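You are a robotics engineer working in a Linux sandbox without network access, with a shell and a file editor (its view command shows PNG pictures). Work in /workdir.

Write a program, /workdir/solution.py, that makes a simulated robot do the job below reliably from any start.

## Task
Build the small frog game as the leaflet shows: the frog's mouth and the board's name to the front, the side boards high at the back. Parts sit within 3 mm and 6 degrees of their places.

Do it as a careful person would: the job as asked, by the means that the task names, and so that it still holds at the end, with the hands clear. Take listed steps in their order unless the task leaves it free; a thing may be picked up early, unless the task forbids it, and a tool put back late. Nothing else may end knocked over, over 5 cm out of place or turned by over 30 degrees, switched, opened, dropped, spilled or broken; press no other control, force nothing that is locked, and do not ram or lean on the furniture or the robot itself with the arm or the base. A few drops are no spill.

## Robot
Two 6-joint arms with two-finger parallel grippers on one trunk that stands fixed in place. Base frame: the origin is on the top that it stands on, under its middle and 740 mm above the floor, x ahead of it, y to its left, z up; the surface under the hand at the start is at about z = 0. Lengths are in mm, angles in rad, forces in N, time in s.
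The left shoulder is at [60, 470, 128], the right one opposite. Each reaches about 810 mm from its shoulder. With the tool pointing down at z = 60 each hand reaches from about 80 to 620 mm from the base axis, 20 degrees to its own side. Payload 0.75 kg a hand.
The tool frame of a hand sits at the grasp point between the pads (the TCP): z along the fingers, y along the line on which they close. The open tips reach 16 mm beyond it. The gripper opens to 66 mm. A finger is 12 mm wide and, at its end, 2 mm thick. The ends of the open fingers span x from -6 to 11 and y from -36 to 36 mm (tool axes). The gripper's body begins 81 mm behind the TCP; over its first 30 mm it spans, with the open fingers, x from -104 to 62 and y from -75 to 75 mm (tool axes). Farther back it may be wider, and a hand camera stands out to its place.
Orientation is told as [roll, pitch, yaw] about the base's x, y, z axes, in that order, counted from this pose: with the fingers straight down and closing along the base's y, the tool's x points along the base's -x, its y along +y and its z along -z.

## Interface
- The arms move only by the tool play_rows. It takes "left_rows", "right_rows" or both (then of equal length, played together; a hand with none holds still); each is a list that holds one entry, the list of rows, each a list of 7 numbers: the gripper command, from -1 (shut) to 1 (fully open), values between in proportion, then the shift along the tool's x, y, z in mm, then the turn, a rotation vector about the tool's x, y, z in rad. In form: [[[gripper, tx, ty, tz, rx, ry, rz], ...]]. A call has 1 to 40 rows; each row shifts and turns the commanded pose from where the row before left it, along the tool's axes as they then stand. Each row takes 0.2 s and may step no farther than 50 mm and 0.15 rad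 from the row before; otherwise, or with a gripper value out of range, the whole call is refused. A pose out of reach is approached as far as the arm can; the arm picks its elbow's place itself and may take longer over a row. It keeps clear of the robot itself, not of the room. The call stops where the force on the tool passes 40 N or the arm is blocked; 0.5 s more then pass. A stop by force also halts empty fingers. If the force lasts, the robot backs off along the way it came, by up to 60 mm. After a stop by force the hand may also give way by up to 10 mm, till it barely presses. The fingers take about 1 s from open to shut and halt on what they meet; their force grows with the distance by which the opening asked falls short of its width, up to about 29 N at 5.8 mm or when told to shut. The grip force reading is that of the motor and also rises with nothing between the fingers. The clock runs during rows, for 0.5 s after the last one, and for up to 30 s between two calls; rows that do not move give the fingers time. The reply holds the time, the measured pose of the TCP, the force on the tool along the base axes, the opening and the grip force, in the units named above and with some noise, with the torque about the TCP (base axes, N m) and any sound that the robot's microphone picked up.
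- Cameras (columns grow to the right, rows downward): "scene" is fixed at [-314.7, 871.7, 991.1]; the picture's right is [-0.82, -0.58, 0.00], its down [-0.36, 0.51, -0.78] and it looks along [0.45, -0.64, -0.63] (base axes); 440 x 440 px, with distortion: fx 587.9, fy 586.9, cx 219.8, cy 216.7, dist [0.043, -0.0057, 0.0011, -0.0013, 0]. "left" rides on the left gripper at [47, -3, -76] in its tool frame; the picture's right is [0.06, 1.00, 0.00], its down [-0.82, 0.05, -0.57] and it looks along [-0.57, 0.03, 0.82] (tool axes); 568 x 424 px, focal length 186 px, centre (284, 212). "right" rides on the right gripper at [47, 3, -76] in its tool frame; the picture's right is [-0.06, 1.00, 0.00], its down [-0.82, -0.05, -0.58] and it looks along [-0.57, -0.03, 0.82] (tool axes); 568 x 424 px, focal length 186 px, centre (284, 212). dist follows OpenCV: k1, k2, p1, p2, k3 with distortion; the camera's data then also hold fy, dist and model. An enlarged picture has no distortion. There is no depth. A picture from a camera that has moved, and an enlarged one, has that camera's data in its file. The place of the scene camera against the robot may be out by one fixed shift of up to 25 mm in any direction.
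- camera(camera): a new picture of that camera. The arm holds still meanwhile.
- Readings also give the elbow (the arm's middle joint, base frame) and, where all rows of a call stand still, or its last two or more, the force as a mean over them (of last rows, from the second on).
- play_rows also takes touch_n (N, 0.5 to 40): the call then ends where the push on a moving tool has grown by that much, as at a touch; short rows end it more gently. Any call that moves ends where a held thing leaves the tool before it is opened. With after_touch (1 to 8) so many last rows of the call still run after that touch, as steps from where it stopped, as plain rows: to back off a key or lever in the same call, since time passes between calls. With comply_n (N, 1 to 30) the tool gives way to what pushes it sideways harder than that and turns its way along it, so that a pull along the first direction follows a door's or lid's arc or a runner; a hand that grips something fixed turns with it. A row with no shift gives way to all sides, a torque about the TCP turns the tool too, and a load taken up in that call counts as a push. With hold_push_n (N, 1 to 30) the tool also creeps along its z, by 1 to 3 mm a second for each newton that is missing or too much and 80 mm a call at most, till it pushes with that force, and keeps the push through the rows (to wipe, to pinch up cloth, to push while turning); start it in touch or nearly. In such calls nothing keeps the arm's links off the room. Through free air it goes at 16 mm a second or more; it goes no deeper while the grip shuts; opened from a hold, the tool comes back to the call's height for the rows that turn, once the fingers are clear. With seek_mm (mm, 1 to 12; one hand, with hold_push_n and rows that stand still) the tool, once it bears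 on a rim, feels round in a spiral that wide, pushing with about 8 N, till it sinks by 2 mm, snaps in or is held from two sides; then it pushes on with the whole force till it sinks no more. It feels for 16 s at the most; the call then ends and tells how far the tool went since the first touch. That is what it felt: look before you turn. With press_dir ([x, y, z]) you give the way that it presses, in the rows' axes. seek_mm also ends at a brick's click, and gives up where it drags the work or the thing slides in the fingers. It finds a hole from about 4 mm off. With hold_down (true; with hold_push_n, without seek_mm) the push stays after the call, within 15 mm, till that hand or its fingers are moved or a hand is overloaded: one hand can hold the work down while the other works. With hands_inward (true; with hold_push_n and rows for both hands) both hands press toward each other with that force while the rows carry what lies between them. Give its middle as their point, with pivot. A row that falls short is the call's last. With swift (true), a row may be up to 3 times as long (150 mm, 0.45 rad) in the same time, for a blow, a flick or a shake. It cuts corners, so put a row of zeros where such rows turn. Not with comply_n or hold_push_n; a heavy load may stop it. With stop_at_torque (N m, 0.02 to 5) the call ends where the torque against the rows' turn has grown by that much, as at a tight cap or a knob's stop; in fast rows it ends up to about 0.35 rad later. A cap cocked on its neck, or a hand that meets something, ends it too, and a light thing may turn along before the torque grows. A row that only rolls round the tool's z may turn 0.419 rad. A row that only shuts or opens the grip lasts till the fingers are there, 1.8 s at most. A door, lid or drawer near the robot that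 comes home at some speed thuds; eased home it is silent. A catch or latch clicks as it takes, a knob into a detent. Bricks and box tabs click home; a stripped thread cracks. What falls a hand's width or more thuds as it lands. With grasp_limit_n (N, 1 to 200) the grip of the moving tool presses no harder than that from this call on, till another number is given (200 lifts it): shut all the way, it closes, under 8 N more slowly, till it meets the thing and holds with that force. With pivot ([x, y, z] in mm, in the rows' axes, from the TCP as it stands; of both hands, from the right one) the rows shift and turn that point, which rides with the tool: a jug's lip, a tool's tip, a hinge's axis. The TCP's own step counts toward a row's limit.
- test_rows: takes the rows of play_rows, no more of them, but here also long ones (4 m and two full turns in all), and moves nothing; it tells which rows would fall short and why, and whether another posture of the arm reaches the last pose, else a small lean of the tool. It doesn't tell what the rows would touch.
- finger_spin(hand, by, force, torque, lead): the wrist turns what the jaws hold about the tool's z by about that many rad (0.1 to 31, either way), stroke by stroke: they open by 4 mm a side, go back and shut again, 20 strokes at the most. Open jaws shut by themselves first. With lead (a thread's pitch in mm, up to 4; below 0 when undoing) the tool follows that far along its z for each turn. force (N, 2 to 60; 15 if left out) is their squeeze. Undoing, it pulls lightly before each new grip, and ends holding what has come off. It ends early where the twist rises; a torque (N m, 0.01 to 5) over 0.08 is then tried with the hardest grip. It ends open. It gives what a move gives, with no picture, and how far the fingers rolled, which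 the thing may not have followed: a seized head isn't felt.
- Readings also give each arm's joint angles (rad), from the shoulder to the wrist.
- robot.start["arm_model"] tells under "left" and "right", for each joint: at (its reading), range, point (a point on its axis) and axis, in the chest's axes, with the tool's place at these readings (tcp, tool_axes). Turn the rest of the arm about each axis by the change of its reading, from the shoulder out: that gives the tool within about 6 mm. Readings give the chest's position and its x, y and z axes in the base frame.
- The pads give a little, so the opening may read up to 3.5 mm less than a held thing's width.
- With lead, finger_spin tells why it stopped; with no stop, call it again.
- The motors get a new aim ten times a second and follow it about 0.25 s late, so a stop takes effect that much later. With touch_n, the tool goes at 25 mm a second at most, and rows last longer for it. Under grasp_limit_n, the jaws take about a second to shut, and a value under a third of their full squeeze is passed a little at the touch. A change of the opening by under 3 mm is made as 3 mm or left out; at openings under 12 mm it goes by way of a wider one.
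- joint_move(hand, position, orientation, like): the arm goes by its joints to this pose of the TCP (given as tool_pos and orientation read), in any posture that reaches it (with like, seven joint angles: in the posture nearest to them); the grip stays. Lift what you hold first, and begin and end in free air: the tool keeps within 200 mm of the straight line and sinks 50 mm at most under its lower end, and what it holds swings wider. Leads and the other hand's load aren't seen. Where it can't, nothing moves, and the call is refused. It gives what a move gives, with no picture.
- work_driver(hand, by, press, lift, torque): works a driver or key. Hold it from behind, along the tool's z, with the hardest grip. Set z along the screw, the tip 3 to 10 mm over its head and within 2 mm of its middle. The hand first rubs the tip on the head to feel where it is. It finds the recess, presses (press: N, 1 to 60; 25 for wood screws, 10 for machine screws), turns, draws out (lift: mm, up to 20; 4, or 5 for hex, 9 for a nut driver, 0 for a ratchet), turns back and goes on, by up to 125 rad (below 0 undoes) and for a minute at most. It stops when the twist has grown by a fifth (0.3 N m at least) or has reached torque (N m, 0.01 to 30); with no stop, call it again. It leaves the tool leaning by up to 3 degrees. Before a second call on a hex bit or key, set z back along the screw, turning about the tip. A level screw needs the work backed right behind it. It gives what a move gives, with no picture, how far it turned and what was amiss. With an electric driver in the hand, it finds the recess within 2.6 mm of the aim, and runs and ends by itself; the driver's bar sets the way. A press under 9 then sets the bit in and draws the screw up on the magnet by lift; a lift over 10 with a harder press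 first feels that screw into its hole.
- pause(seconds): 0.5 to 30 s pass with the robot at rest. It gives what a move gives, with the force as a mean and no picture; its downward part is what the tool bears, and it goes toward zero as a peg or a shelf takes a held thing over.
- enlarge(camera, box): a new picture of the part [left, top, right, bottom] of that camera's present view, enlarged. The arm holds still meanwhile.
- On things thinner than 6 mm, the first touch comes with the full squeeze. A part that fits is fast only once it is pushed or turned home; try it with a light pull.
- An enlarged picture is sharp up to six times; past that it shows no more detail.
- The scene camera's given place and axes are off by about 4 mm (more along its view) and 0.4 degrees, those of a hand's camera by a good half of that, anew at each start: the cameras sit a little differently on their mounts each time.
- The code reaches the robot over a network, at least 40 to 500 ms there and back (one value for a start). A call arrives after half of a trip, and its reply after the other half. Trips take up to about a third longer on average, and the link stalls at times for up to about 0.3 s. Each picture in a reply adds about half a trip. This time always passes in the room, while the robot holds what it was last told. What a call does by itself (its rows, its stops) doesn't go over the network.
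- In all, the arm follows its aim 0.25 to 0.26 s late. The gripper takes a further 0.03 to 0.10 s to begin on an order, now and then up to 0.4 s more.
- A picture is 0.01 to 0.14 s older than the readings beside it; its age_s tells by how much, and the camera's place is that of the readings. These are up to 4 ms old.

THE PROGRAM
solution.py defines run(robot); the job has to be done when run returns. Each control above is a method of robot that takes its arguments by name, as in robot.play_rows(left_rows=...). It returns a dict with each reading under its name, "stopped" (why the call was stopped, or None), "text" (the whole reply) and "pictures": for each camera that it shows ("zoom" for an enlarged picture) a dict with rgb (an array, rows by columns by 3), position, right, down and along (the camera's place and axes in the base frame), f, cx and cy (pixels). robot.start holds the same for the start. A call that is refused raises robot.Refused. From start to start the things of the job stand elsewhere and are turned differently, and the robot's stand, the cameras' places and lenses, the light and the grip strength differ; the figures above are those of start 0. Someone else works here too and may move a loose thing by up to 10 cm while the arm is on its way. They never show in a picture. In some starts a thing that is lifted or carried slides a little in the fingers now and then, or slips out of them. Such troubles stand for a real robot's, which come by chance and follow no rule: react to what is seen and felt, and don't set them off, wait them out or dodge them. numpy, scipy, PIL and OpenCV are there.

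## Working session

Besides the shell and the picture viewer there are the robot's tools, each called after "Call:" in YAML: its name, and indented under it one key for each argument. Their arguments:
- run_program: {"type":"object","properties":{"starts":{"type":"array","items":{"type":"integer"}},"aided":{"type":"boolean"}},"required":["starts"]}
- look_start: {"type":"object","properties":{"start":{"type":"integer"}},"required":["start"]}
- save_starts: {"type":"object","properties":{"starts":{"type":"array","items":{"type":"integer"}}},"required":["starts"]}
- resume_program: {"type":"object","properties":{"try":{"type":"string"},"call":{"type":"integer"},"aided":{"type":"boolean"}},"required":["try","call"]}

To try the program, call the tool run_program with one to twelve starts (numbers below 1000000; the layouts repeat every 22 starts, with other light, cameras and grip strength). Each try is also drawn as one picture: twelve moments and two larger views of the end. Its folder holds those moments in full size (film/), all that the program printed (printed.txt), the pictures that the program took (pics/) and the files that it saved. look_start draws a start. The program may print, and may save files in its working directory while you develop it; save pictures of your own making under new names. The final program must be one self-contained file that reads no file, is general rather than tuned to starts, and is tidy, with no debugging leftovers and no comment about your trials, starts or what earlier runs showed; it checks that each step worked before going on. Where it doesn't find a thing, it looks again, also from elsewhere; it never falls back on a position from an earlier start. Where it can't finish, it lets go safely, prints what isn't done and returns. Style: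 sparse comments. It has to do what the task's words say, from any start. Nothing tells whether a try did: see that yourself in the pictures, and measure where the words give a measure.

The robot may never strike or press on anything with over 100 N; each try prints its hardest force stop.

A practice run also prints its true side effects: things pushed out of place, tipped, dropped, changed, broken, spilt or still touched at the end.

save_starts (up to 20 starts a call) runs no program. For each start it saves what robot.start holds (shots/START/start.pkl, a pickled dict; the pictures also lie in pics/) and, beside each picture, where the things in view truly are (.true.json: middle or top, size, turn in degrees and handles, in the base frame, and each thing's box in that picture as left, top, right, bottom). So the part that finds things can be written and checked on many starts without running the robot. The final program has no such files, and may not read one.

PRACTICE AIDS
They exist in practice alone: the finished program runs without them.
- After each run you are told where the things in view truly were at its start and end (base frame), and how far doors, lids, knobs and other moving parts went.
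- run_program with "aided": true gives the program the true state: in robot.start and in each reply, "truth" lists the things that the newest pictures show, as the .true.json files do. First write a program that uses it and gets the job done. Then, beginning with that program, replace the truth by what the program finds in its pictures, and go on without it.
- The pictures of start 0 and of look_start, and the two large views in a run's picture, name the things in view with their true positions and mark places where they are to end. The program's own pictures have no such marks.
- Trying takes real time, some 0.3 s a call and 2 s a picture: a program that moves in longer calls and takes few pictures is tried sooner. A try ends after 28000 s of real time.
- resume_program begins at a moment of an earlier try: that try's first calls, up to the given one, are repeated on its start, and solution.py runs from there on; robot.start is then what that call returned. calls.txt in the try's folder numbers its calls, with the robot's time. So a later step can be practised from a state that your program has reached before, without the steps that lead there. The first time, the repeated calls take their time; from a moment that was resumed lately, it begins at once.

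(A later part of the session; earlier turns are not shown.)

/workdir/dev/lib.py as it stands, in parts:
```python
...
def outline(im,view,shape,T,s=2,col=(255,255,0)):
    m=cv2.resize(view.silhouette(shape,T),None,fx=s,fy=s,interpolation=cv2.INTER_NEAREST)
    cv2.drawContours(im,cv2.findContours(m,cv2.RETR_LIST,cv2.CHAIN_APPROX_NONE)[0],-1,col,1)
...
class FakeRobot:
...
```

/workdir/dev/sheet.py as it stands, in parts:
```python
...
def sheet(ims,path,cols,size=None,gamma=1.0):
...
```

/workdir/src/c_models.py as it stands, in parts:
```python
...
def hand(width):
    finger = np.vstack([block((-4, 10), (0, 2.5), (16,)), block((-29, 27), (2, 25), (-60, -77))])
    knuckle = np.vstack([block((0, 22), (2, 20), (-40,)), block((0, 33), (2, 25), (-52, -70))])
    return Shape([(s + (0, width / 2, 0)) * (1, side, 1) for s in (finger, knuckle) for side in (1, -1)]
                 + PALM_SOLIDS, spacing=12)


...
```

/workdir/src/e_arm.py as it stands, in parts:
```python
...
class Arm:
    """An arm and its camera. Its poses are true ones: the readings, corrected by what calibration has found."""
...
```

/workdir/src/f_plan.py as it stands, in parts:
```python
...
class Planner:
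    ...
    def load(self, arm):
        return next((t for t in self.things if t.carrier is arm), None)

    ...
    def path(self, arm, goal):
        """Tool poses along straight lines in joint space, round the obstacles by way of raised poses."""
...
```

```bash
cd /workdir && cat src/f_plan.py src/g_sight.py
```

```text
# ---------------------------------------------------------------- planning

APPROACH = 70.0
WAY_COST = np.array([1.0, 1.0, 1.0, 0.5, 0.5, 0.35])
LOOKS = np.array([turn(EZ * a) @ turn(EY * tilt * DEG) @ turn(EZ * (roll - a)) @ DOWN
                  for tilt, n in ((0, 1), (14, 6), (28, 12), (42, 18), (56, 24), (68, 24))
                  for a in np.arange(n) * 2 * np.pi / n for roll in np.arange(16) * np.pi / 8])


class Thing:
    """Something in the room; it may ride on a carrier, which is an arm or the box."""

    def __init__(self, kind, T=None, carrier=None):
        self.kind, self.seat = kind, None
        self.put(T, carrier)

    def put(self, T, carrier=None):
        self.carrier = carrier
        self.local = T if carrier is None else inverse(carrier.T) @ T

    @property
    def T(self):
        return self.local if self.carrier is None else self.carrier.T @ self.local


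class Route:
    """An arm's grasp and the pose that it takes the part to: a seat, a stop on the way, or the taker's hand."""

    def __init__(self, cost, arm, grasp, goal=None, seat=None, taker=None):
        self.cost, self.arm, self.grasp, self.goal, self.seat, self.taker = cost, arm, grasp, goal, seat, taker


def cheapest(routes):
    return min(routes, key=lambda r: r.cost, default=None)


class Planner:
    """Knows where things are, and finds grasps, stops on the way, viewpoints and free paths."""

    def __init__(self, robot):
        self.arms = [Arm(robot, "left"), Arm(robot, "right")]
        self.box = Calibration(self.arms)
        self.things = []

    def partner(self, arm):
        return self.arms[arm is self.arms[0]]

    def nearest(self, point):
        return min(self.arms, key=lambda arm: np.linalg.norm(point - arm.shoulder))

    def load(self, arm):
        return next((t for t in self.things if t.carrier is arm), None)

    def known(self, *skip):
        return [t for t in self.things if t.local is not None and t not in skip]

    def room(self, *skip, extra=()):
        fixed = [(POLE, np.eye(4))] + [(FOOT, flat(*arm.shoulder[:2])) for arm in self.arms]
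        return Room(fixed + [(t.kind.bulk, t.T) for t in self.known(*skip)] + list(extra))

    @staticmethod
    def clearance(arm, room, T, width, cargo=None):
        """cargo: a shape and its pose in the tool's frame."""
        (gripper, _), (_, fore), (_, upper) = arm.bodies(T, width)
        least = room.clearance(LINK, fore, room.clearance(gripper, T))
        least = min(least, LINK.distance(apply(inverse(upper) @ T, gripper.skin)).min() - 10)
        if cargo:
            shape, C = cargo[0], T @ cargo[1]
            own = LINK.distance(apply(inverse(upper) @ C, shape.skin)).min()
            least = min(own, room.clearance(shape, C, least))
        return least

    def strain(self, arm, room, T, opening, rise, strict=True):
        """How awkward it is to come to the tool pose T, and to rise from it; infinite if it can't be done."""
        poses = [T, shifted(T, rise * EZ), backed(T, APPROACH), backed(T, APPROACH / 2)]
        slack = min(arm.slack(P) for P in poses[:3])
        if T[2, 2] > -0.6 or slack < (0.17 if strict else 0.03):
            return np.inf
        least = 30
        for P in poses:
            least = min(least, self.clearance(arm, room, P, opening))
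            if least < (3 if strict else 0.5):
                return np.inf
        grazing = max((T @ arm.mount)[2, 2] + 0.7, 0)
        return 8 * max(0.5 - slack, 0) + 0.15 * max(12 - least, 0) + 6 * (1 + T[2, 2]) + 8 * grazing

    def holds(self, kind, T, room, rise, release=False):
        """The arms and grasps that can hold a part of this kind at T."""
        routes = [Route(g.cost + self.strain(arm, room, T @ g.T, g.width + 12 if release else g.opening, rise), arm, g, T)
                  for arm in self.arms for g in kind.grasps]
        return sorted((r for r in routes if r.cost < np.inf), key=lambda r: r.cost)

    def onward(self, part, seats, holds, strict=True):
        """The best way on from one of these holds: to a seat, else to where another grasp can take over."""
        kind, room = part.kind, self.room(part)
        goals = [(self.box.T @ seat @ flat(0, 0, 0, 2 * np.pi * k / kind.turns), seat)
                 for seat in seats for k in range(kind.turns)]
        rise = kind.depth + 12
        routes = [Route(h.cost + self.strain(h.arm, room, goal @ h.grasp.T, h.grasp.width + 12, rise, strict),
                        h.arm, h.grasp, goal, seat) for h in holds for goal, seat in goals]
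        best = cheapest(r for r in routes if r.cost < np.inf)
        if best:
            return best
        takers = sorted((r for goal, _ in goals for r in self.holds(kind, goal, room, rise, True)), key=lambda r: r.cost)
        return (self.handover if kind in BOARDS else self.stopover)(part, room, holds, takers, strict)

    def next_move(self, kind, seats):
        """A loose part and its route to one of these seats, the seat farthest from the parts first."""
        parts = [t for t in self.known() if t.kind is kind and t.seat is None]
        holds = {t: self.holds(kind, t.T, self.room(t), 30) for t in parts}
        shoulder = self.nearest(np.mean([t.T[:3, 3] for t in parts], axis=0)).shoulder
        for seat in sorted(seats, key=lambda seat: -np.linalg.norm((self.box.T @ seat)[:3, 3] - shoulder)):
            moves = [(self.onward(t, [seat], holds[t]), t) for t in parts]
            if any(route for route, _ in moves):
                return min((move for move in moves if move[0]), key=lambda move: move[0].cost)
        raise Trouble(f"no way to bring the {kind.name} to its seat")

    def stops(self, part, room):
        """Free poses on the box's top and on the table where the part can stand, those between the arms first."""
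        base = part.kind.bulk.corners[part.kind.bulk.corners[:, 2] < 0.1]
        box = self.box.T
        spots = [apply(box, (x, y, 0)) for x in np.arange(-138, 139, 23) for y in np.arange(-112, 113, 22.4)]
        spots += [np.array([x, y, 0.0]) for x in range(90, 500, 50) for y in range(-400, 401, 50)]
        for spot in sorted(spots, key=lambda p: np.hypot(0.3 * (p[0] - 170), p[1])):
            for yaw in np.arange(12 // part.kind.turns) * np.pi / 6:
                T = flat(*spot, yaw)
                feet = apply(inverse(box) @ T, base)[:, :2]
                if spot[2] and ((np.abs(feet) > (152, 127)).any()
                                or np.linalg.norm(feet[:, None] - HOLES, axis=2).min() < 21):
                    continue
                if room.clearance(part.kind.bulk, shifted(T, 9 * EZ)) > 8:
                    yield [T @ flat(0, 0, 0, 2 * np.pi * k / part.kind.turns) for k in range(part.kind.turns)]

    def stopover(self, part, room, holds, takers, strict):
        routes = []
        for poses in itertools.islice(self.stops(part, room), 400 if holds and takers else 0):
            bring = cheapest(Route(h.cost + self.strain(h.arm, room, T @ h.grasp.T, h.grasp.width + 12, 25, strict),
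                                   h.arm, h.grasp, T) for h in holds[:8] for T in poses)
            if bring.cost < np.inf:
                bring.cost += 10 + min(t.cost + self.strain(t.arm, room, T @ t.grasp.T, t.grasp.opening, 30)
                                       for t in takers[:8] for T in poses)
            if bring.cost < np.inf:
                routes.append(bring)
                if len(routes) > 12:
                    break
        return cheapest(routes)

    def handover(self, part, room, holds, takers, strict):
        places = [flat(x, y, z, s * yaw * DEG) for z in (200, 240) for x in (200, 260, 320) for y in (-60, 0, 60)
                  for yaw in (90, 60, 120) for s in (1, -1)]
        places = [T for T in places if room.clearance(part.kind.bulk, T) > 25]
        pairs = [(h, t) for h in holds for t in takers if h.arm is not t.arm]
        routes = []
        for h, t in sorted(pairs, key=lambda p: p[0].cost + p[1].cost):
            apart = min(Room([(hand(30), backed(h.grasp.T, a))]).clearance(hand(30), backed(t.grasp.T, b), table=False)
                        for a, b in ((0, 0), (0, APPROACH), (APPROACH, 0)))
            if apart < (25 if strict else 18):
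                continue
            for T in places:
                A, B = T @ h.grasp.T, T @ t.grasp.T
                cost = self.strain(h.arm, room, A, 30, 0, strict) + self.strain(t.arm, room, B, 30, 0, strict)
                if cost < np.inf and self.clearance(t.arm, Room(h.arm.bodies(A, 30)), B, 30) > 18:
                    routes.append(Route(10 + h.cost + t.cost + cost, h.arm, h.grasp, T, taker=t))
            if len(routes) > 20:
                break
        return cheapest(routes)

    def viewpoint(self, arm, target, distance, wish, subject=None):
        """A free tool pose whose camera has the target in plain sight ahead; wish gives each orientation's cost."""
        partner = self.partner(arm)
        room = self.room(extra=partner.bodies())
        blockers = [(t.kind.bulk, t.T) for t in self.known(subject)] + partner.bodies()[1:]
        now, choices = arm.q, []
        for R, scale in itertools.product(LOOKS, (1, 1.25)):
            T = pose(R, target - R @ (arm.mount[:3, 3] + EZ * distance * scale))
            slack = arm.slack(T)
            if slack > 0.12:
                effort = np.abs(joints(arm.shoulder, T) - now) @ WAY_COST
                choices.append((wish(R) + 0.1 * effort + scale + max(0.4 - slack, 0), T))
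        for _, T in sorted(choices, key=lambda c: c[0]):
            eye = apply(T, arm.mount[:3, 3])
            if not any(shape.hides(apply(inverse(W), [target]), apply(inverse(W), eye), 0)[0] for shape, W in blockers):
                if self.clearance(arm, room, T, FULL_OPEN) > 28:
                    return T
        return None

    def path(self, arm, goal):
        """Tool poses along straight lines in joint space, round the obstacles by way of raised poses."""
        load, shoulder = self.load(arm), arm.shoulder
        cargo = load and (load.kind.bulk, load.local)
        width = max(arm.width, arm.opening)
        room = self.room(load, extra=self.partner(arm).bodies())
        ends = [arm.T, goal]
        leeway = [self.clearance(arm, room, T, width, cargo) - 1.5 for T in ends]
        nodes = [joints(shoulder, T) for T in ends]
        for T in ends:
            inward = unit((shoulder - T[:3, 3]) * (1, 1, 0))
            for up, pull in itertools.product((0, 40, 90, 150, 220), (0, 70, 160, -90)):
                q = joints(shoulder, shifted(T, up * EZ + pull * inward))
                nodes += [np.clip(q, JOINT_LOW + 0.1, JOINT_HIGH - 0.1)] if up or pull else []
        nodes += [np.array([swing, lift, 1.5, 0, 1.6, roll]) for swing in np.linspace(nodes[0][0], nodes[1][0], 3)
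                  for lift in (-0.45, 0) for roll in np.linspace(nodes[0][5], nodes[1][5], 3)]
        nodes = np.array(nodes)

        def stretch(i, j, pace):
            change = nodes[j] - nodes[i]
            length = np.linalg.norm(np.diff([forward(shoulder, nodes[i] + change * t)[:3, 3]
                                             for t in (0, 0.5, 1)], axis=0), axis=1).sum()
            n = int(max(length / pace, np.abs(change).max() * 290 / pace)) + 1
            return [forward(shoulder, nodes[i] + change * t) for t in eased(n)]

        def free(T, wish):
            margin = min(wish, *(gap + wish / 72 * np.linalg.norm(T[:3, 3] - end[:3, 3]) for gap, end in zip(leeway, ends)))
            return self.clearance(arm, room, T, width, cargo) > margin

        for wish in (18, 11, 6):
            cost = np.abs(nodes[:, None] - nodes) @ WAY_COST + 0.25
            cost[:, [i for i in range(2, len(nodes)) if not free(forward(shoulder, nodes[i]), wish)]] = 0
            passed = set()
            for _ in range(150):
                before = dijkstra(cost, indices=0, return_predecessors=True)[1]
                if before[1] < 0:
                    break
                legs = [(before[1], 1)]
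                while legs[0][0]:
                    legs.insert(0, (before[legs[0][0]], legs[0][0]))
                for leg in legs:
                    if leg not in passed and not all(free(T, wish) for T in stretch(*leg, wish)):
                        cost[leg] = 0
                        break
                    passed.add(leg)
                else:
                    return [T for leg in legs for T in stretch(*leg, 24 if load else 32)]
        raise Trouble(f"no free way for the {arm.side} arm")

# ---------------------------------------------------------------- sighting

STANDING = spread(30, 30, 1.5, 0.012, 0.012, 0.3)
SEATED = spread(4, 4, 5, 0.08, 0.08, 0.1)
HELD = spread(3, 1.5, 3, 0.025, 0.12, 0.025)


def pivoted(T, R, point):
    return pose(R, point - R @ point) @ T


class Watcher(Planner):
    """Moves the cameras about and measures the poses of things that are roughly known."""

    def travel(self, arm, goal):
        arm.follow(self.path(arm, goal))
        self.box.leave(arm)
        if np.linalg.norm(difference(arm.T, goal)[:3]) > 25:
            raise Trouble(f"the {arm.side} arm fell short")

    def rest(self, arm):
        if np.linalg.norm(difference(arm.T, arm.home)[:3]) > 30:
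            self.travel(arm, arm.home)

    def blockers(self, arm, subject):
        things = [(t.kind.bulk, t.T, 0 if t.kind in (BOX, HOLDER) else 1) for t in self.known(subject)]
        return things + [(*arm.bodies()[0], 1)] + [(shape, T, 3) for shape, T in self.partner(arm).bodies()]

    def sight_box(self, arm):
        view, doubt, T = arm.look(), self.box.doubt(arm), self.box.T
        sigma = np.sqrt(np.diag(doubt))
        guesses = [T]
        if sigma[3:].max() > 0.012:
            guesses = [pivoted(shifted(T, dz * EZ), turn(view.T[:3, 2] * a), view.T[:3, 3])
                       for a in (0, 0.04, -0.04, 0.08, -0.08) for dz in (0, 8, -8)]
        others = self.blockers(arm, next(t for t in self.things if t.kind is BOX))
        fit = search([view], BOX.shape, guesses, 9 * doubt + spread(2, 2, 2, 0.015, 0.015, 0.015), others,
                     min(5 + 3 * sigma[:3].max(), 45), keep=4 if len(guesses) == 1 else 8, grain=1.5)
        return fit.share > 0.55 and fit.count > 30 and self.box.update(arm, inverse(view.T) @ fit.T, fit.cov)

    def sight(self, arm, thing, guesses, doubt, reach):
        shape = thing.kind.shape
        view = arm.look_at(apply(guesses[0], shape.corners), reach + 5)
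        return search([view], shape, guesses, doubt, self.blockers(arm, thing), reach)

    def sight_standing(self, arm, part):
        fit = self.sight(arm, part, [part.T @ flat(0, 0, 0, a) for a in (0, 0.12, -0.12)], STANDING, 12)
        if fit.share > 0.5:
            part.put(fit.T, part.carrier)
        return fit.share > 0.5

    def sight_held(self, arm, part):
        tool = part.carrier.T
        guesses = [tool @ pose(turn(EY * a)) @ part.local for a in (0, 0.07, -0.07)]
        into = adjoint(inverse(part.local))
        fit = self.sight(arm, part, guesses, into @ HELD @ into.T, 6)
        if fit.share > 0.4:
            part.put(fit.T, part.carrier)
        return fit.share > 0.4

    def face(self, arm, board):
        """Takes the arm's camera to where it sees a board's face."""
        T = board.T
        goal = self.viewpoint(arm, apply(T, (0, 0, 25)), 260,
                              lambda R: 3 * (1 - abs(R[:, 2] @ T[:3, 1])) + 2 * abs(R[:, 0] @ T[:3, 0]), board)
        if goal is None:
            raise Trouble("no view of the board")
        self.travel(arm, goal)

    def calibrate(self, arm):
        """Sights the box from several sides and with the hand rolled, to learn the arm's errors."""
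        side = np.sign(arm.shoulder[1])
        for roll, tilt, distance in ((0.9, 0, 250), (2.2, 0.2, 200), (-0.5, 0.35, 200), (1.2, 0.6, 230)):
            outward = unit((self.box.T[:3, 3] - arm.shoulder) * (1, 1, 0))
            wish = turn(np.cross(outward, EZ) * tilt) @ turn(-EZ * side * roll) @ DOWN
            target = self.box.T[:3, 3] - 50 * outward
            goal = self.viewpoint(arm, target + 2 * EZ, distance,
                                  lambda R: 3 - np.trace(wish.T @ R) + 4 * max((R @ arm.mount[:3, 2])[2] + 0.7, 0))
            if goal is not None:
                self.travel(arm, goal)
                self.sight_box(arm)
        self.rest(arm)
```

```bash
cd /workdir && cat src/h_survey.py src/i_work.py dev/build.sh dev/hook.py dev/aid.py dev/resume.py dev/lib.py dev/dry.py dev/truth.py
```

```text
class Surveyor(Watcher):
    pass

# -------------------------------------------------------------------- work


def holding(arm, width):
    return 0.45 * width < arm.width < width + 4


class Builder(Surveyor):
    """Takes the parts to their seats."""

    def take(self, arm, part, grasp):
        T = part.T @ grasp.T
        near = backed(T, 30)
        arm.line(near)
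        arm.settle(near, 2, tries=3)
        arm.follow(line(near, T, 6))
        arm.settle(T, 1.5, tries=2)
        off = difference(arm.T, T) * (1, 0, 1, 0, 1, 0)
        arm.grip(0)
        if not holding(arm, grasp.width):
            self.let_go(arm, grasp.opening)
            raise Trouble(f"the {part.kind.name} was missed")
        part.carrier, part.local, part.width = arm, step(off) @ inverse(grasp.T), grasp.width

    def let_go(self, arm, opening):
        arm.relax()
        arm.grip(min(opening, FULL_OPEN))
        arm.friction.unsettle(0.005)
        arm.line(backed(arm.T, APPROACH), 8)

    def pick(self, part, route):
        """Tells whether it took the part; one that has moved is left for a new plan."""
        arm, planned = route.arm, part.T
        self.rest(self.partner(arm))
        arm.opening = route.grasp.opening
        self.travel(arm, backed(planned @ route.grasp.T, APPROACH))
        if part.carrier is self.box:
            self.sight_box(arm)
        if not self.sight_standing(arm, part):
            self.find_again(part)
            return False
        if np.abs(apply(part.T, part.kind.ends) - apply(planned, part.kind.ends)).max() > 8:
            return False
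        self.take(arm, part, route.grasp)
        arm.friction.unsettle(0.008)
        arm.line(shifted(arm.T, 30 * EZ), 6)
        return True

    def hand_over(self, board, route):
        giver, taker, grasp = route.arm, route.taker.arm, route.taker.grasp
        self.travel(giver, route.goal @ inverse(board.local))
        self.face(taker, board)
        if not self.sight_held(taker, board):
            raise Trouble("the board isn't seen in the hand")
        taker.opening = grasp.opening
        self.travel(taker, backed(board.T @ grasp.T, APPROACH))
        self.take(taker, board, grasp)
        self.let_go(giver, grasp.opening)
        self.rest(giver)

    def lower(self, arm, part, goal, depth):
        """Lowers the part onto its goal, circling lightly where it catches; tells whether it went all the way."""
        centre, lever = np.zeros(2), 4 * max(part.kind.ends[1, 0], 60)

        def tool(height, x=0.0, y=0.0, yaw=0.0):
            return goal @ flat(centre[0] + x, centre[1] + y, height, yaw) @ inverse(part.local)

        arm.follow(line(arm.T, tool(depth + 3), 4))
        arm.settle(tool(depth + 3), 1, apply(part.local, part.kind.ends), tries=2)
        last, radii = depth + 3, [3, 4, 5, 4, 5, 6]
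        for stage in [*np.arange(depth - 7, 1, -12), -4]:
            arm.follow(line(tool(last), tool(stage), 3), free=False)
            while (off := difference(goal, part.T))[2] > max(stage, 0) + (2.5 if last > depth else 4):
                if not radii:
                    return False
                centre -= 0.6 * np.clip(off[:2], -3, 3)
                angles = np.arange(1, 25) * np.pi / 4
                arm.follow([tool(max(stage, off[2] - 8), r * np.cos(a), r * np.sin(a), r * np.sin(0.6 * a) / lever)
                            for a, r in zip(angles, radii.pop(0) * np.sin(angles / 6))], free=False)
            last = stage
        return True

    def place(self, part, route):
        arm, kind = route.arm, part.kind
        depth = 0 if route.seat is None else kind.depth
        seat = inverse(self.box.T) @ route.goal

        def hover(height):
            return shifted(self.box.T @ seat, (depth + height) * EZ) @ inverse(part.local)

        self.travel(arm, hover(12))
        self.box.nudge_box()
        watcher = self.partner(arm) if kind in BOARDS else arm
        if watcher is not arm:
            self.sight_box(arm)
            self.face(watcher, part)
        for _ in range(3):
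            for _ in range(3):
                if not self.sight_box(watcher) and route.seat is not None:
                    raise Trouble("the box isn't where it was")
                if not self.sight_held(watcher, part):
                    raise Trouble(f"the {kind.name} isn't seen in the hand")
                off = difference(arm.T, hover(10))
                if np.linalg.norm(off[:3]) < 9 and np.linalg.norm(off[3:]) < 0.05:
                    break
                arm.settle(hover(10), 2, tries=2)
            if self.lower(arm, part, self.box.T @ seat, depth):
                break
            arm.follow(line(arm.T, shifted(arm.T, (hover(10)[2, 3] - arm.T[2, 3]) * EZ), 5), free=False)
        else:
            raise Trouble(f"the {kind.name} won't go in")
        part.put(self.box.T @ seat, self.box if route.goal[2, 3] > 1 else None)
        self.let_go(arm, route.grasp.width + 12)
        if route.seat is not None:
            part.seat = route.seat
            self.check(watcher, part)

    def check(self, arm, part):
        self.sight_box(arm)
        fit = self.sight(arm, part, [part.T], SEATED, 6)
        off = difference(part.T, fit.T)
        if fit.share > 0.4 and (np.linalg.norm(off[:3]) > 3 or np.linalg.norm(off[3:]) > 5 * DEG):
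            print("not seated", off)

    def advance(self, kind, seats):
        route, part = self.next_move(kind, seats)
        if not self.pick(part, route):
            return
        if route.taker:
            self.hand_over(part, route)
            route = self.onward(part, seats, [Route(0, route.taker.arm, route.taker.grasp)], strict=False)
        self.place(part, route)

    def recover(self):
        for arm in self.arms:
            part = self.load(arm)
            arm.relax()
            if part and not holding(arm, part.width):
                part.put(part.T)
                arm.grip(FULL_OPEN)
                self.find_again(part)
            elif part:
                raise Trouble("stuck")

    def build(self):
        self.survey()
        for kind, seats in STEPS:
            for _ in range(12):
                free = [seat for seat in seats if not any(t.seat is seat for t in self.things)]
                try:
                    if free:
                        self.advance(kind, free)
                except Trouble as trouble:
                    print(trouble)
                    self.recover()
        for arm in self.arms:
            self.rest(arm)


def run(robot):
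    Builder(robot).build()
#!/bin/bash
# usage: build.sh final | dev | aided
cd /workdir
python - "$@" <<'P'
import sys,glob
mode=sys.argv[1]
s='\n'.join(open(f).read() for f in sorted(glob.glob('src/*.py')))
if mode!='final': s+='\n'+open('dev/truth.py').read()+open('dev/hook.py').read()
if mode=='aided': s+=open('dev/aid.py').read()
for extra in sys.argv[2:]: s+=open(extra).read()
open('solution.py','w').write(s); compile(s,'solution.py','exec'); print(mode,s.count('\n'),'lines')
P

# ---- development hook
import pickle, time, traceback, sys
np.set_printoptions(precision=1, suppress=True, linewidth=200)
LOG = []
class Spy:
    def __init__(s, robot): s.robot, s.start, s.Refused, s.n, s.truth, s.last, s.pics = robot, robot.start, robot.Refused, 0, robot.start.get('truth'), robot.start, 0
    def __getattr__(s, name):
        f = getattr(s.robot, name)
        def call(**k):
            r = f(**k); s.n += 1; s.pics += name in ('camera', 'enlarge')
            if r.get('truth') and name in ('camera', 'enlarge'): s.truth = r['truth']
            if name == 'play_rows': s.last = r
            if r.get('stopped'): say('STOP', r['stopped'], r.get('left_tool_pos'), r.get('right_tool_pos'), r.get('left_grip_width'), r.get('right_grip_width'))
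            return r
        return call
SPY = None; W = None
OUT = open('log.txt', 'w')
def say(*a): print(f'[{SPY.n}]', *a, file=OUT, flush=True)
def f6(d): return f'{np.round(d[:3],1)} {np.round(d[3:]/DEG,1)}'
def true_near(kind, T):
    if not SPY.truth: return None
    c = [U @ flat(0, 0, 0, 2*np.pi*k/kind.turns) for K, U in truth_things(SPY.truth) if K is kind for k in range(kind.turns)]
    return min(c, key=lambda U: np.linalg.norm(difference(T, U) * [1,1,1,30,30,30]), default=None)
NAMES = {id(k.shape): k for k in (BOX, FROG, STAND, WHEEL, BRIDGE, POST, NAME, SIDE, HOLDER, LEAFLET)}
_search = search
def search(views, shape, guesses, doubt, others, reach, **k):
    fit = _search(views, shape, guesses, doubt, others, reach, **k); kind = NAMES[id(shape)]
    caller = sys._getframe(1).f_code.co_name
    if caller == 'sight': caller = sys._getframe(2).f_code.co_name
    U = true_near(kind, fit.T) if fit.share > .3 else None
    say(f'  #{len(LOG)} {caller} {kind.name} share {fit.share:.2f} n {fit.count} moved', f6(difference(guesses[0], fit.T)), '' if U is None else '| vs truth ' + f6(difference(U, fit.T)))
    v = views[0]
    LOG.append(dict(tag=caller, kind=kind.name, jpg=cv2.imencode('.png', v.rgb)[1], f=v.f, centre=v.centre, T=v.T, fit=fit.T, share=fit.share, guesses=guesses, doubt=doubt, reach=reach, kw=k, truth=SPY.truth, call=SPY.n,
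                    others=[(s.solids, T, m) for s, T, m in others]))
    return fit
def wrap(cls, name, after=None, before=None):
    f = getattr(cls, name)
    def g(s, *a, **k):
        if before: before(s, *a, **k)
        r = f(s, *a, **k)
        if after: after(s, r, *a, **k)
        return r
    setattr(cls, name, g)
def tilt(T): return round(np.arccos(-T[2, 2]) / DEG)
wrap(Planner, 'next_move', lambda s, r, *a: say('PLAN', r[1].kind.name, r[0].arm.side, 'from', r[1].T[:3, 3], 'to', r[0].goal[:3, 3], 'tilt', tilt(r[1].T @ r[0].grasp.T), 'cost %.1f' % r[0].cost, 'handover' if r[0].taker else 'stop' if r[0].seat is None else '', 't %.0f' % SPY.last['time']))
wrap(Watcher, 'travel', lambda s, r, arm, goal: say(' travel', arm.side, goal[:3, 3], 'off', f6(difference(goal, arm.T))))
wrap(Calibration, 'update', lambda s, r, *a: r or say('  box sighting REJECTED'))
wrap(Arm, 'grip', lambda s, r, o: say(' grip', s.side, o, '->', s.width))
wrap(Arm, 'settle', lambda s, r, T, tol, *a, **k: say('  settle %.1f/%.1f' % (r, tol)))
_follow = Arm.follow
def follow(s, poses, free=True):
    _follow(s, poses, free)
    fr = sys._getframe(1)
    if fr.f_code.co_name == 'lower' and not free:
        say('  circle' if len(poses) == 24 else '  lower', fr.f_locals['stage'], 'at', f6(difference(fr.f_locals['goal'], fr.f_locals['part'].T)), 'F', np.array(SPY.last[s.side + '_wrist_force']), 'w', s.width)
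Arm.follow = follow
wrap(Builder, 'lower', lambda s, r, *a: r or say('  BLOCKED'))
STATES = {}
SEATS = [s for _, ss in STEPS for s in ss]
def dump_state(W):
    who = lambda c: None if c is None else 'box' if c is W.box else W.arms.index(c)
    st = {k: v for k, v in W.arms[0].robot.start.items() if k not in ('pictures', 'text', 'truth')}
    st['pictures'] = {c: {k: v for k, v in p.items() if k != 'rgb'} for c, p in W.arms[0].robot.start['pictures'].items()}
    return pickle.dumps(dict(start=st, place=W.box.place, cov=W.box.cov, extra={k: v for k, v in vars(W).items() if k not in ('arms', 'box', 'things', 'views', 'survey')},
        arms=[dict(error=a.error, fs=a.friction.state, fc=a.friction.cov, opening=a.opening, read=a.read, width=a.width, command=a.command) for a in W.arms],
        things=[(t.kind.name, t.local, who(t.carrier), next((i for i, s in enumerate(SEATS) if s is t.seat), None)) for t in W.things]))
def load_state(robot, blob):
    global SPY, W
    d = pickle.loads(blob); SPY = Spy(robot); SPY.start = d['start']
    for p in SPY.start['pictures'].values(): p['rgb'] = np.zeros((424, 568, 3), np.uint8)
    SPY.last = {**d['start'], **robot.start}
    W = Builder(SPY); W.box.place, W.box.cov = d['place'], d['cov']; vars(W).update(d['extra'])
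    for a, s in zip(W.arms, d['arms']):
        a.friction.state, a.friction.cov = s.pop('fs'), s.pop('fc'); vars(a).update(s)
    for name, local, who, seat in d['things']:
        t = Thing(next(k for k in NAMES.values() if k.name == name)); t.local = local
        t.carrier = None if who is None else W.box if who == 'box' else W.arms[who]; t.seat = None if seat is None else SEATS[seat]; W.things.append(t)
    W.survey = lambda: None
def remember(*a, **k): STATES[SPY.n] = dump_state(W)
wrap(Planner, 'next_move', before=remember)
wrap(Builder, 'place', before=remember)
RESUME = None
def main(W): W.build()
def run(robot):
    global SPY, W
    t0 = time.time()
    if RESUME: load_state(robot, RESUME[1]); SPY.n = RESUME[0]
    else: SPY = Spy(robot); W = Builder(SPY)
    try: main(W)
    except Exception: print(traceback.format_exc()[-400:]); say(traceback.format_exc())
    finally:
        pickle.dump(LOG, open('log.pkl', 'wb')); pickle.dump(STATES, open('states.pkl', 'wb')); print('calls', SPY.n, 'pics', SPY.pics, 'real %.0f cpu %.0f' % (time.time() - t0, time.process_time()))
        for a in W.arms: say(a.side, np.round(a.error * 1e3, 0), np.round(a.friction.state.T * 1e3, 1))

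def aided_survey(self):
    for kind, T in truth_things(self.arms[0].robot.start['truth']):
        if kind is BOX: self.box.put_box(T); self.things.append(Thing(kind, T, self.box))
        else: self.things.append(Thing(kind, T))
    say('things', len(self.things))
    for arm in self.arms: self.rest(arm)
    for arm in self.arms: self.calibrate(arm)
def aided_again(self, part):
    arm = self.nearest(part.T[:3, 3]); hint = part.T; part.local = None; self.rest(self.partner(arm))
    self.travel(arm, self.viewpoint(arm, np.array([*hint[:2, 3], 75]), 220, lambda R: 1 + (R @ arm.mount[:3, 2])[2])); arm.look()
    ts = [t for t in SPY.truth if [k for k, _ in truth_things([t])] == [part.kind]]
    ts = [t for t in ts if not any(np.linalg.norm(o.T[:2, 3] - t['centre'][:2]) < 15 for o in self.known() if o.kind is part.kind)]
    say('FIND AGAIN', hint[:3, 3], ts); print('FIND AGAIN', hint[:3, 3], ts)
    if not ts or ts[0]['tilt'] > 5: raise RuntimeError('lying')
    part.put(truth_things(ts)[0][1])
Surveyor.survey = aided_survey
Surveyor.find_again = aided_again
import sys,pickle,glob,zlib,base64
S=pickle.load(open(glob.glob(f'/workdir/runs/{sys.argv[1]}*/states.pkl')[0],'rb'))
if len(sys.argv)<3: print(sorted(S)); sys.exit()
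n=int(sys.argv[2])
open('/workdir/dev/_state.py','w').write(f"\nimport zlib,base64\nRESUME=({n},zlib.decompress(base64.b64decode({base64.b64encode(zlib.compress(S[n]))!r})))\n")
import glob,pickle,sys,json,time
for _f in sorted(glob.glob('/workdir/src/[a-x]_*.py')): exec(compile(open(_f).read(),_f,'exec'))
sys.path.insert(0,'/workdir/dev')
from sheet import sheet
np.set_printoptions(precision=2,suppress=True,linewidth=200)
KINDS={k.name:k for k in (BOX,FROG,STAND,WHEEL,BRIDGE,POST,NAME,SIDE,HOLDER,LEAFLET)}
def draw(view,items,others=(),s=2,gamma=1.):
    im=cv2.resize(view.rgb,None,fx=s,fy=s,interpolation=cv2.INTER_CUBIC)
    if gamma!=1: im=(255*(im/255.)**gamma).astype(np.uint8)
    for shape,T in items:
        i=visible_edges(view,shape,T,others)
        if not len(i): continue
        uv,al,n=edge_frames(view,shape,T,i); off,tr=find_edges(view,uv,al,n,2)
        for p,o,t in zip(uv,off,tr):
            cv2.circle(im,tuple(np.round(((p+.5)*s-.5)*8).astype(int)),8,(0,255,255) if abs(o)<1.2 and t>.2 else (255,0,255),-1,cv2.LINE_AA,3)
    return im
def crop(view,shape,T,im,s=2,pad=15):
    uv=np.clip(view.project(apply(T,shape.corners)),0,view.size); a=np.maximum(uv.min(0)-pad,0); b=np.minimum(uv.max(0)+pad,view.size)
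    a,b=(a*s).astype(int),(b*s).astype(int); return im[a[1]:b[1],a[0]:b[0]]
def outline(im,view,shape,T,s=2,col=(255,255,0)):
    m=cv2.resize(view.silhouette(shape,T),None,fx=s,fy=s,interpolation=cv2.INTER_NEAREST)
    cv2.drawContours(im,cv2.findContours(m,cv2.RETR_LIST,cv2.CHAIN_APPROX_NONE)[0],-1,col,1)
from scipy.spatial import cKDTree
def fitdims(build,P,free,data,rounds=5,reach=3,verbose=True,sig=[30,30,30,.2,.2,.2],ps=3.):
    """data: list of [views,T,others]"""
    for it in range(rounds):
        S=build(P); key=lambda s:np.hstack([s.P,s.n1+s.n2,np.abs(s.tangent)]); D=[]
        for k in free:
            S2=build({**P,k:P[k]+.01}); d,j=cKDTree(key(S2)).query(key(S)); D.append(np.where(d[:,None]<.1,(S2.P[j]-S.P)/.01,0))
        D=np.array(D); H=np.eye(len(free))/ps**2; g=np.zeros(len(free)); sh=[]
        for d in data:
            f=refine(d[0],S,d[1],spread(*sig),d[2],(reach,2),d[1]); d[1]=T=f.T; sh.append(f.share)
            Hh=np.zeros((6+len(free),)*2); Hh[:6,:6]=np.diag(1/np.array(sig)**2); gg=np.zeros(6+len(free))
            for v in d[0]:
                i=visible_edges(v,S,T,d[2])
                if not len(i): continue
                uv,al,n=edge_frames(v,S,T,i); e,tr=find_edges(v,uv,al,n,reach); C=inverse(v.T)@T; Q=apply(C,S.P[i]); xy=Q[:,:2]/Q[:,2:]
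                pull=np.column_stack([n,-np.sum(n*xy,1)])*v.f/Q[:,2:]@C[:3,:3]
                J=np.hstack([pull,np.cross(S.P[i],pull),np.einsum('knj,nj->nk',D[:,i],pull)]); w=tr/(1+(e/(reach*.4))**2/2)**2
                Hh+=J.T@(J*w[:,None]); gg+=J.T@(w*e)
            K=Hh[6:,:6]@np.linalg.inv(Hh[:6,:6]); H+=Hh[6:,6:]-K@Hh[:6,6:]; g+=gg[6:]-K@gg[:6]
        dx=np.linalg.solve(H,g)
        for k,x in zip(free,dx): P[k]+=float(np.clip(x,-1.5,1.5))
    sd=np.sqrt(np.diag(np.linalg.inv(H)))
    if verbose: print('share',np.round(np.percentile(sh,[0,50,100]),2),' '.join(f'{k}={P[k]:.2f}({s:.2f})' for k,s in zip(free,sd)))
    return build(P)
ALL=pickle.load(open('/workdir/dev/truth.pkl','rb'))
exec(open('/workdir/dev/truth.py').read())
def fitto(i,w,h): k=min(w/i.shape[1],h/i.shape[0]); return cv2.resize(i,None,fx=k,fy=k,interpolation=cv2.INTER_AREA)
def fitsheet(data,S,name='a.png',cols=3,size=500,gamma=.7):
    sheet([fitto(crop(d[0][0],S,d[1],draw(d[0][0],[(S,d[1])],d[2],gamma=gamma)),size,size*.75) for d in data],name,cols)
class FakeRobot:
    def __init__(s,n): s.start=pickle.load(open(f'/workdir/shots/{n}/start.pkl','rb'))
def runlog(run):
    L=pickle.load(open(glob.glob(f'/workdir/runs/{run}*/log.pkl')[0],'rb'))
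    return L
_SH={}
def entry(e):
    v=View(cv2.imdecode(e['jpg'],1),e['f'],e['centre'],e['T'])
    oth=[]
    for solids,T,m in e['others']:
        key=np.vstack(solids).round(2).tobytes()
        if key not in _SH: _SH[key]=Shape(solids,spacing=30)
        oth.append((_SH[key],T,m))
    return v,KINDS[e['kind']],oth
def show(run,ids,name='a.png',cols=2,s=1.3,gamma=.75,cropped=False):
    L=runlog(run); ims=[]
    for i in ids:
        v,k,oth=entry(L[i]); im=draw(v,[(k.shape,L[i]['fit'])],oth,s=s,gamma=gamma)
        if cropped: im=fitto(crop(v,k.shape,L[i]['fit'],im,s=s,pad=25),500,400)
        im=np.ascontiguousarray(im); cv2.putText(im,f"{i} {L[i]['share']:.2f}",(4,16),0,.55,(255,255,255),2); ims.append(im)
    sheet(ims,name,cols)
import sys; sys.path.insert(0,'/workdir/dev')
from lib import *
def world(s,things=None):
    W=Planner(FakeRobot(s))
    for k,T in things or truth_things(ALL[s]):
        if k is BOX: W.box.put_box(T); W.things.append(Thing(k,T,W.box))
        else: W.things.append(Thing(k,T))
    for a in W.arms: a.read=a.home
    return W
def tilt(T): return round(np.arccos(-T[2,2])/DEG)
def dry(W):
    out=[]
    def go(a,T):
        try: p=W.path(a,T); n=len(p)
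        except Trouble as e: out.append('NOPATH'); n=0
        a.read=T; return n
    for kind,seats in STEPS:
        seats=list(seats)
        while seats:
            try: r,t=W.next_move(kind,seats)
            except Trouble: out.append(f'NOROUTE {kind.name}'); break
            a=r.arm; o=W.partner(a)
            if o.read is not o.home: go(o,o.home)
            T=t.T@r.grasp.T; a.opening=a.width=r.grasp.opening; go(a,backed(T,APPROACH)); a.read=T; t.put(t.T,a); a.opening=0; a.width=r.grasp.width; a.read=shifted(T,30*EZ)
            txt=f'{kind.name[:2]}{a.side[0].upper()}{tilt(T)}'
            if r.taker:
                go(a,r.goal@r.grasp.T); b=r.taker.arm; b.opening=b.width=30; B=r.goal@r.taker.grasp.T; go(b,backed(B,APPROACH)); b.read=B; t.put(t.T,b); b.opening=0;b.width=6; a.opening=a.width=30; a.read=backed(a.read,APPROACH); go(a,a.home)
                txt+=f'[{r.grasp.T[0,3]:.0f}]>H{tilt(B)}[{r.taker.grasp.T[0,3]:.0f}]({r.cost:.0f})'; a=b; r=W.onward(t,seats,[Route(0,b,r.taker.grasp)],False)
            T=r.goal@r.grasp.T; go(a,shifted(T,((kind.depth if r.seat is not None else 10)+12)*EZ))
            if kind in BOARDS:
                n=t.T[:3,1]; o=W.partner(a); V=W.viewpoint(o,apply(t.T,(0,0,25)),260,lambda R:3*(1-abs(R[:,2]@n))+2*abs(R[:,0]@t.T[:3,0]),t)
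                txt+=f' w{np.arccos(abs(V[:3,2]@n))/DEG:.0f}' if V is not None else ' NOVIEW'
                if V is not None: go(o,V)
            a.read=T; t.put(r.goal,W.box); a.opening=a.width=r.grasp.width+12; a.read=backed(T,APPROACH)
            if r.seat is not None: t.seat=r.seat; seats=[s for s in seats if s is not r.seat]
            out.append(txt+('~' if r.seat is None else '')+f'({r.cost:.0f})')
    return out
if __name__=='__main__':
    for s in map(int,sys.argv[1:]):
        t0=time.time(); print(s,' '.join(dry(world(s))),f'{time.time()-t0:.0f}s',flush=True)
def truth_things(ts):
    out=[]
    for t in ts:
        for key,k in (('game box',BOX),('iron frog',FROG),('stand',STAND),('wheel',WHEEL),('bridge',BRIDGE),('post',POST),('name',NAME),('side',SIDE),('holder',HOLDER),('leaflet',LEAFLET)):
            if key in t['name']:
                out.append((k,flat(*t['centre'][:2],70 if k is BOX else t['foot_top_z'][0],t['yaw']*DEG+(np.pi/2 if k is HOLDER else 0))@flat(0,5 if k is FROG else 0)))
    return out
```

View /workdir/pics/a.png

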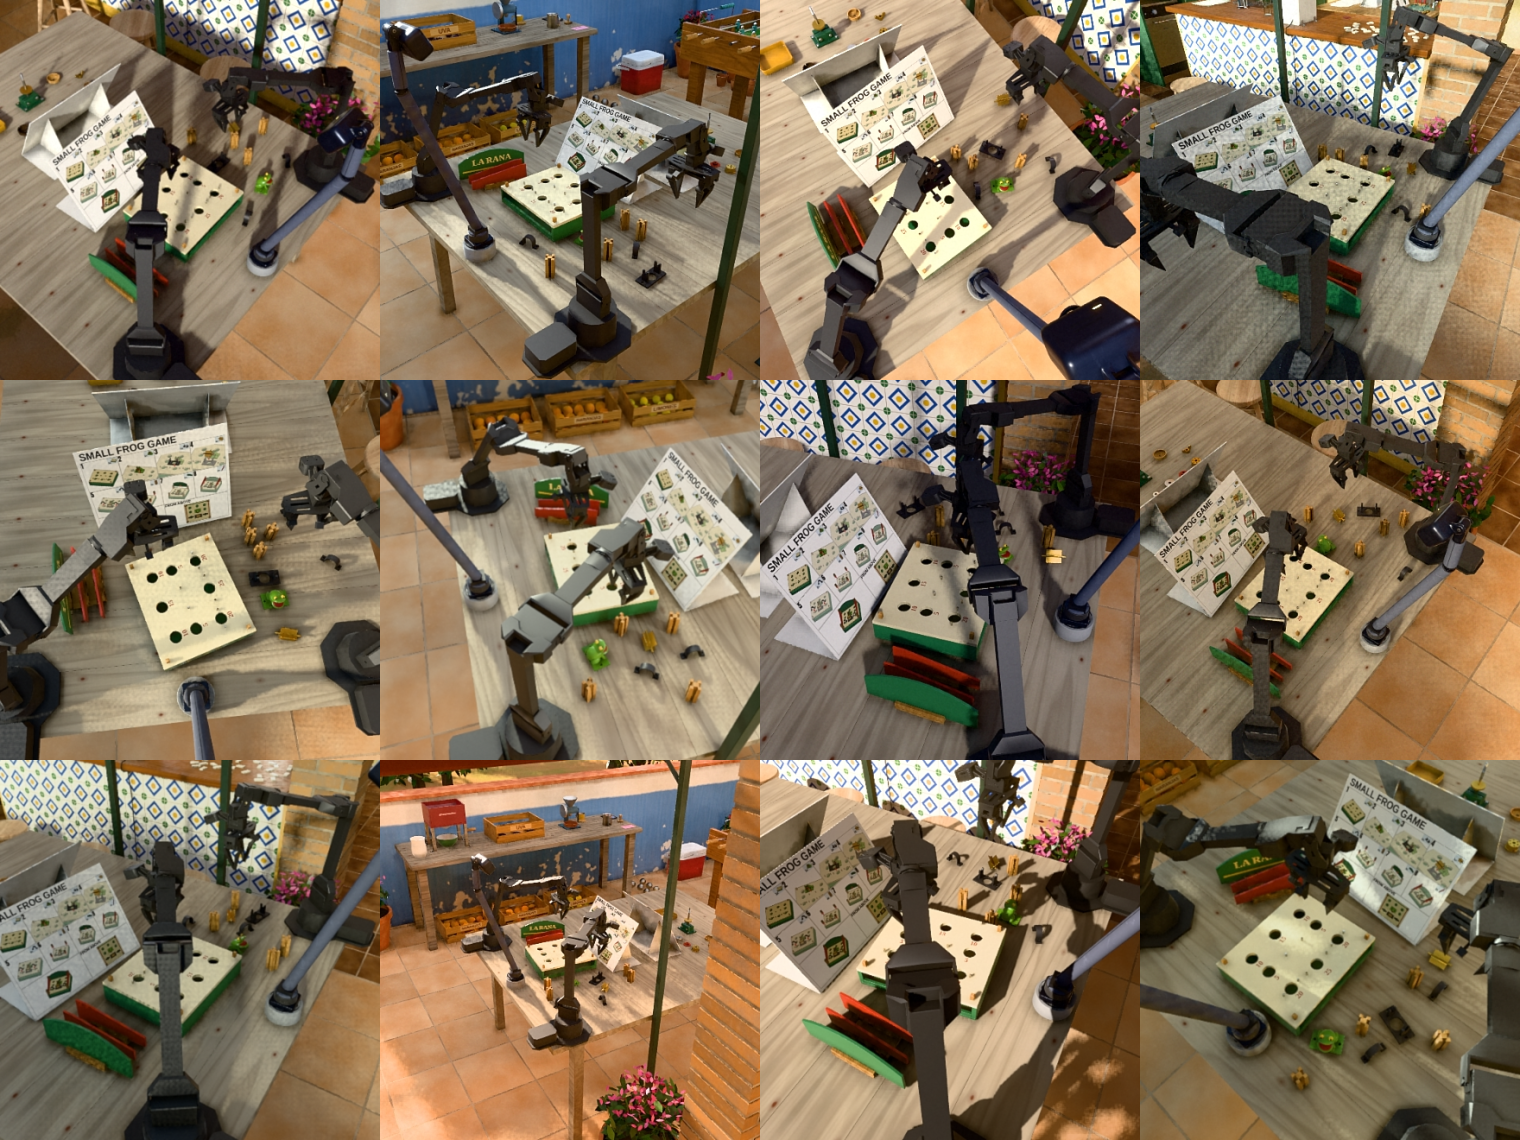

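```bash
cd /workdir && ls runs; ls shots/0 shots/0/pics; cat dev/sheet.py; python - <<'P'
import pickle
A=pickle.load(open('dev/truth.pkl','rb'))
print(type(A), len(A))
for t in A[0]: print(t)
P
```

```text
002_start1
003_start6
004_start6
005_start6
006_start0
006_start7
006_start9
007_start0
008_start0
009_start0
010_start0
011_start0
012_start0
013_start0
014_start0
015_start0
016_start0
shots/0:
pics
start.pkl

shots/0/pics:
000_left.json
000_left.png
000_left.true.json
000_right.json
000_right.png
000_right.true.json
000_scene.json
000_scene.png
000_scene.true.json
import cv2,numpy as np
def sheet(ims,path,cols,size=None,gamma=1.0):
    ims=[np.ascontiguousarray(i) for i in ims]
    if size: ims=[cv2.resize(i,size,interpolation=cv2.INTER_AREA if i.shape[1]>size[0] else cv2.INTER_CUBIC) for i in ims]
    H=max(i.shape[0] for i in ims); W=max(i.shape[1] for i in ims)
    rows=(len(ims)+cols-1)//cols; o=np.zeros((rows*H,cols*W,3),np.uint8)
    for k,i in enumerate(ims): o[k//cols*H:k//cols*H+i.shape[0],k%cols*W:k%cols*W+i.shape[1]]=i
    if gamma!=1: o=(255*(o/255.)**gamma).astype(np.uint8)
    cv2.imwrite('/workdir/pics/'+path,o[:,:,::-1])
<class 'dict'> 20
{'name': 'frog game box', 'centre': [247.0, 73.0, 44.0], 'size': [320.0, 270.0, 88.0], 'yaw': -83.0, 'tilt': 0, 'foot_top_z': [0.0, 88.0], 'box': [156, 0, 509, 207]}
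{'name': 'grooved corner post', 'centre': [391.0, -274.0, 35.0], 'size': [26.0, 26.0, 70.0], 'yaw': 93.0, 'tilt': 0, 'foot_top_z': [0.0, 70.0], 'box': [65, 173, 125, 197]}
{'name': 'grooved corner post', 'centre': [294.0, -349.0, 35.0], 'size': [26.0, 26.0, 70.0], 'yaw': -101.0, 'tilt': 0, 'foot_top_z': [0.0, 70.0], 'box': [0, 107, 43, 139]}
{'name': 'grooved corner post', 'centre': [347.0, -326.0, 35.0], 'size': [26.0, 26.0, 70.0], 'yaw': 46.0, 'tilt': 0, 'foot_top_z': [0.0, 70.0], 'box': [4, 143, 80, 184]}
{'name': 'grooved corner post', 'centre': [49.0, -306.0, 35.0], 'size': [26.0, 26.0, 70.0], 'yaw': -89.0, 'tilt': 0, 'foot_top_z': [0.0, 70.0]}
{'name': 'green name board', 'centre': [311.0, 398.0, 60.0], 'size': [268.0, 6.0, 108.0], 'yaw': 20.0, 'tilt': 0, 'foot_top_z': [6.0, 114.0], 'box': [500, 37, 568, 217]}
{'name': 'red side board', 'centre': [328.0, 353.0, 40.0], 'size': [218.0, 6.0, 68.0], 'yaw': 20.0, 'tilt': 0, 'foot_top_z': [6.0, 74.0], 'box': [471, 77, 527, 217]}
{'name': 'red side board', 'centre': [344.0, 308.0, 40.0], 'size': [218.0, 6.0, 68.0], 'yaw': 20.0, 'tilt': 0, 'foot_top_z': [6.0, 74.0], 'box': [438, 91, 483, 211]}
{'name': 'green iron frog', 'centre': [303.0, -185.0, 30.0], 'size': [78.0, 57.0, 60.0], 'yaw': -58.0, 'tilt': 0, 'foot_top_z': [0.0, 60.0], 'box': [104, 100, 180, 158]}
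{'name': 'black mill stand', 'centre': [467.0, -374.0, 22.0], 'size': [92.0, 46.0, 43.0], 'yaw': 150.0, 'tilt': 0, 'foot_top_z': [0.0, 43.0]}
{'name': 'brass paddle wheel', 'centre': [477.0, -235.0, 15.0], 'size': [72.0, 30.0, 30.0], 'yaw': -145.0, 'tilt': 0, 'foot_top_z': [0.0, 30.0], 'box': [147, 223, 168, 239]}
{'name': 'black iron bridge', 'centre': [170.0, -218.0, 19.0], 'size': [66.0, 18.0, 39.0], 'yaw': 119.0, 'tilt': 0, 'foot_top_z': [0.0, 39.0], 'box': [36, 0, 70, 27]}
{'name': 'black iron bridge', 'centre': [165.0, -360.0, 19.0], 'size': [66.0, 18.0, 39.0], 'yaw': 20.0, 'tilt': 0, 'foot_top_z': [0.0, 39.0]}
{'name': 'frog game leaflet', 'centre': [591.0, 104.0, 133.0], 'size': [420.0, 193.0, 265.0], 'yaw': -85.0, 'tilt': 0, 'foot_top_z': [0.0, 265.0], 'box': [198, 224, 444, 424]}
{'name': 'wooden board holder', 'centre': [328.0, 353.0, 10.0], 'size': [124.0, 120.0, 20.0], 'yaw': -70.0, 'tilt': 0, 'foot_top_z': [0.0, 20.0], 'box': [431, 106, 528, 196]}
```

```bash
cd /workdir && python - <<'P'
import sys; sys.path.insert(0,'dev')
from lib import *
ims=[]
for s in (0,5):
  R=FakeRobot(s)
  for side in ('left','right'):
    a=Arm(R,side); v=a.first_view; im=v.rgb.copy(); outline(im,v,hand(66),a.read,s=1); ims.append(im)
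sheet(ims,'a.png',2)
print(R.start['pictures']['scene'].keys(), R.start.keys())
P
cat shots/0/pics/000_scene.json
```

```text
dict_keys(['position', 'right', 'down', 'along', 'f', 'cx', 'cy', 'fy', 'dist', 'model', 'age_s', 'rgb']) dict_keys(['stopped', 'text', 'time', 'left_tool_pos', 'left_orientation', 'left_wrist_force', 'left_torque', 'left_grip_width', 'left_finger_force', 'left_joint angles', 'left_elbow', 'right_tool_pos', 'right_orientation', 'right_wrist_force', 'right_torque', 'right_grip_width', 'right_finger_force', 'right_joint angles', 'right_elbow', 'chest position', 'chest axes', 'pictures', 'arm_model'])
{"position": [-314.7, 871.7, 991.1], "right": [-0.8177, -0.5756, 0.0], "down": [-0.3619, 0.5142, -0.7776], "along": [0.4476, -0.6359, -0.6288], "f": 587.9, "cx": 219.8, "cy": 216.7, "fy": 586.9, "dist": [0.043, -0.0057, 0.0011, -0.0013, 0], "model": "radial", "age_s": 0.074}
```

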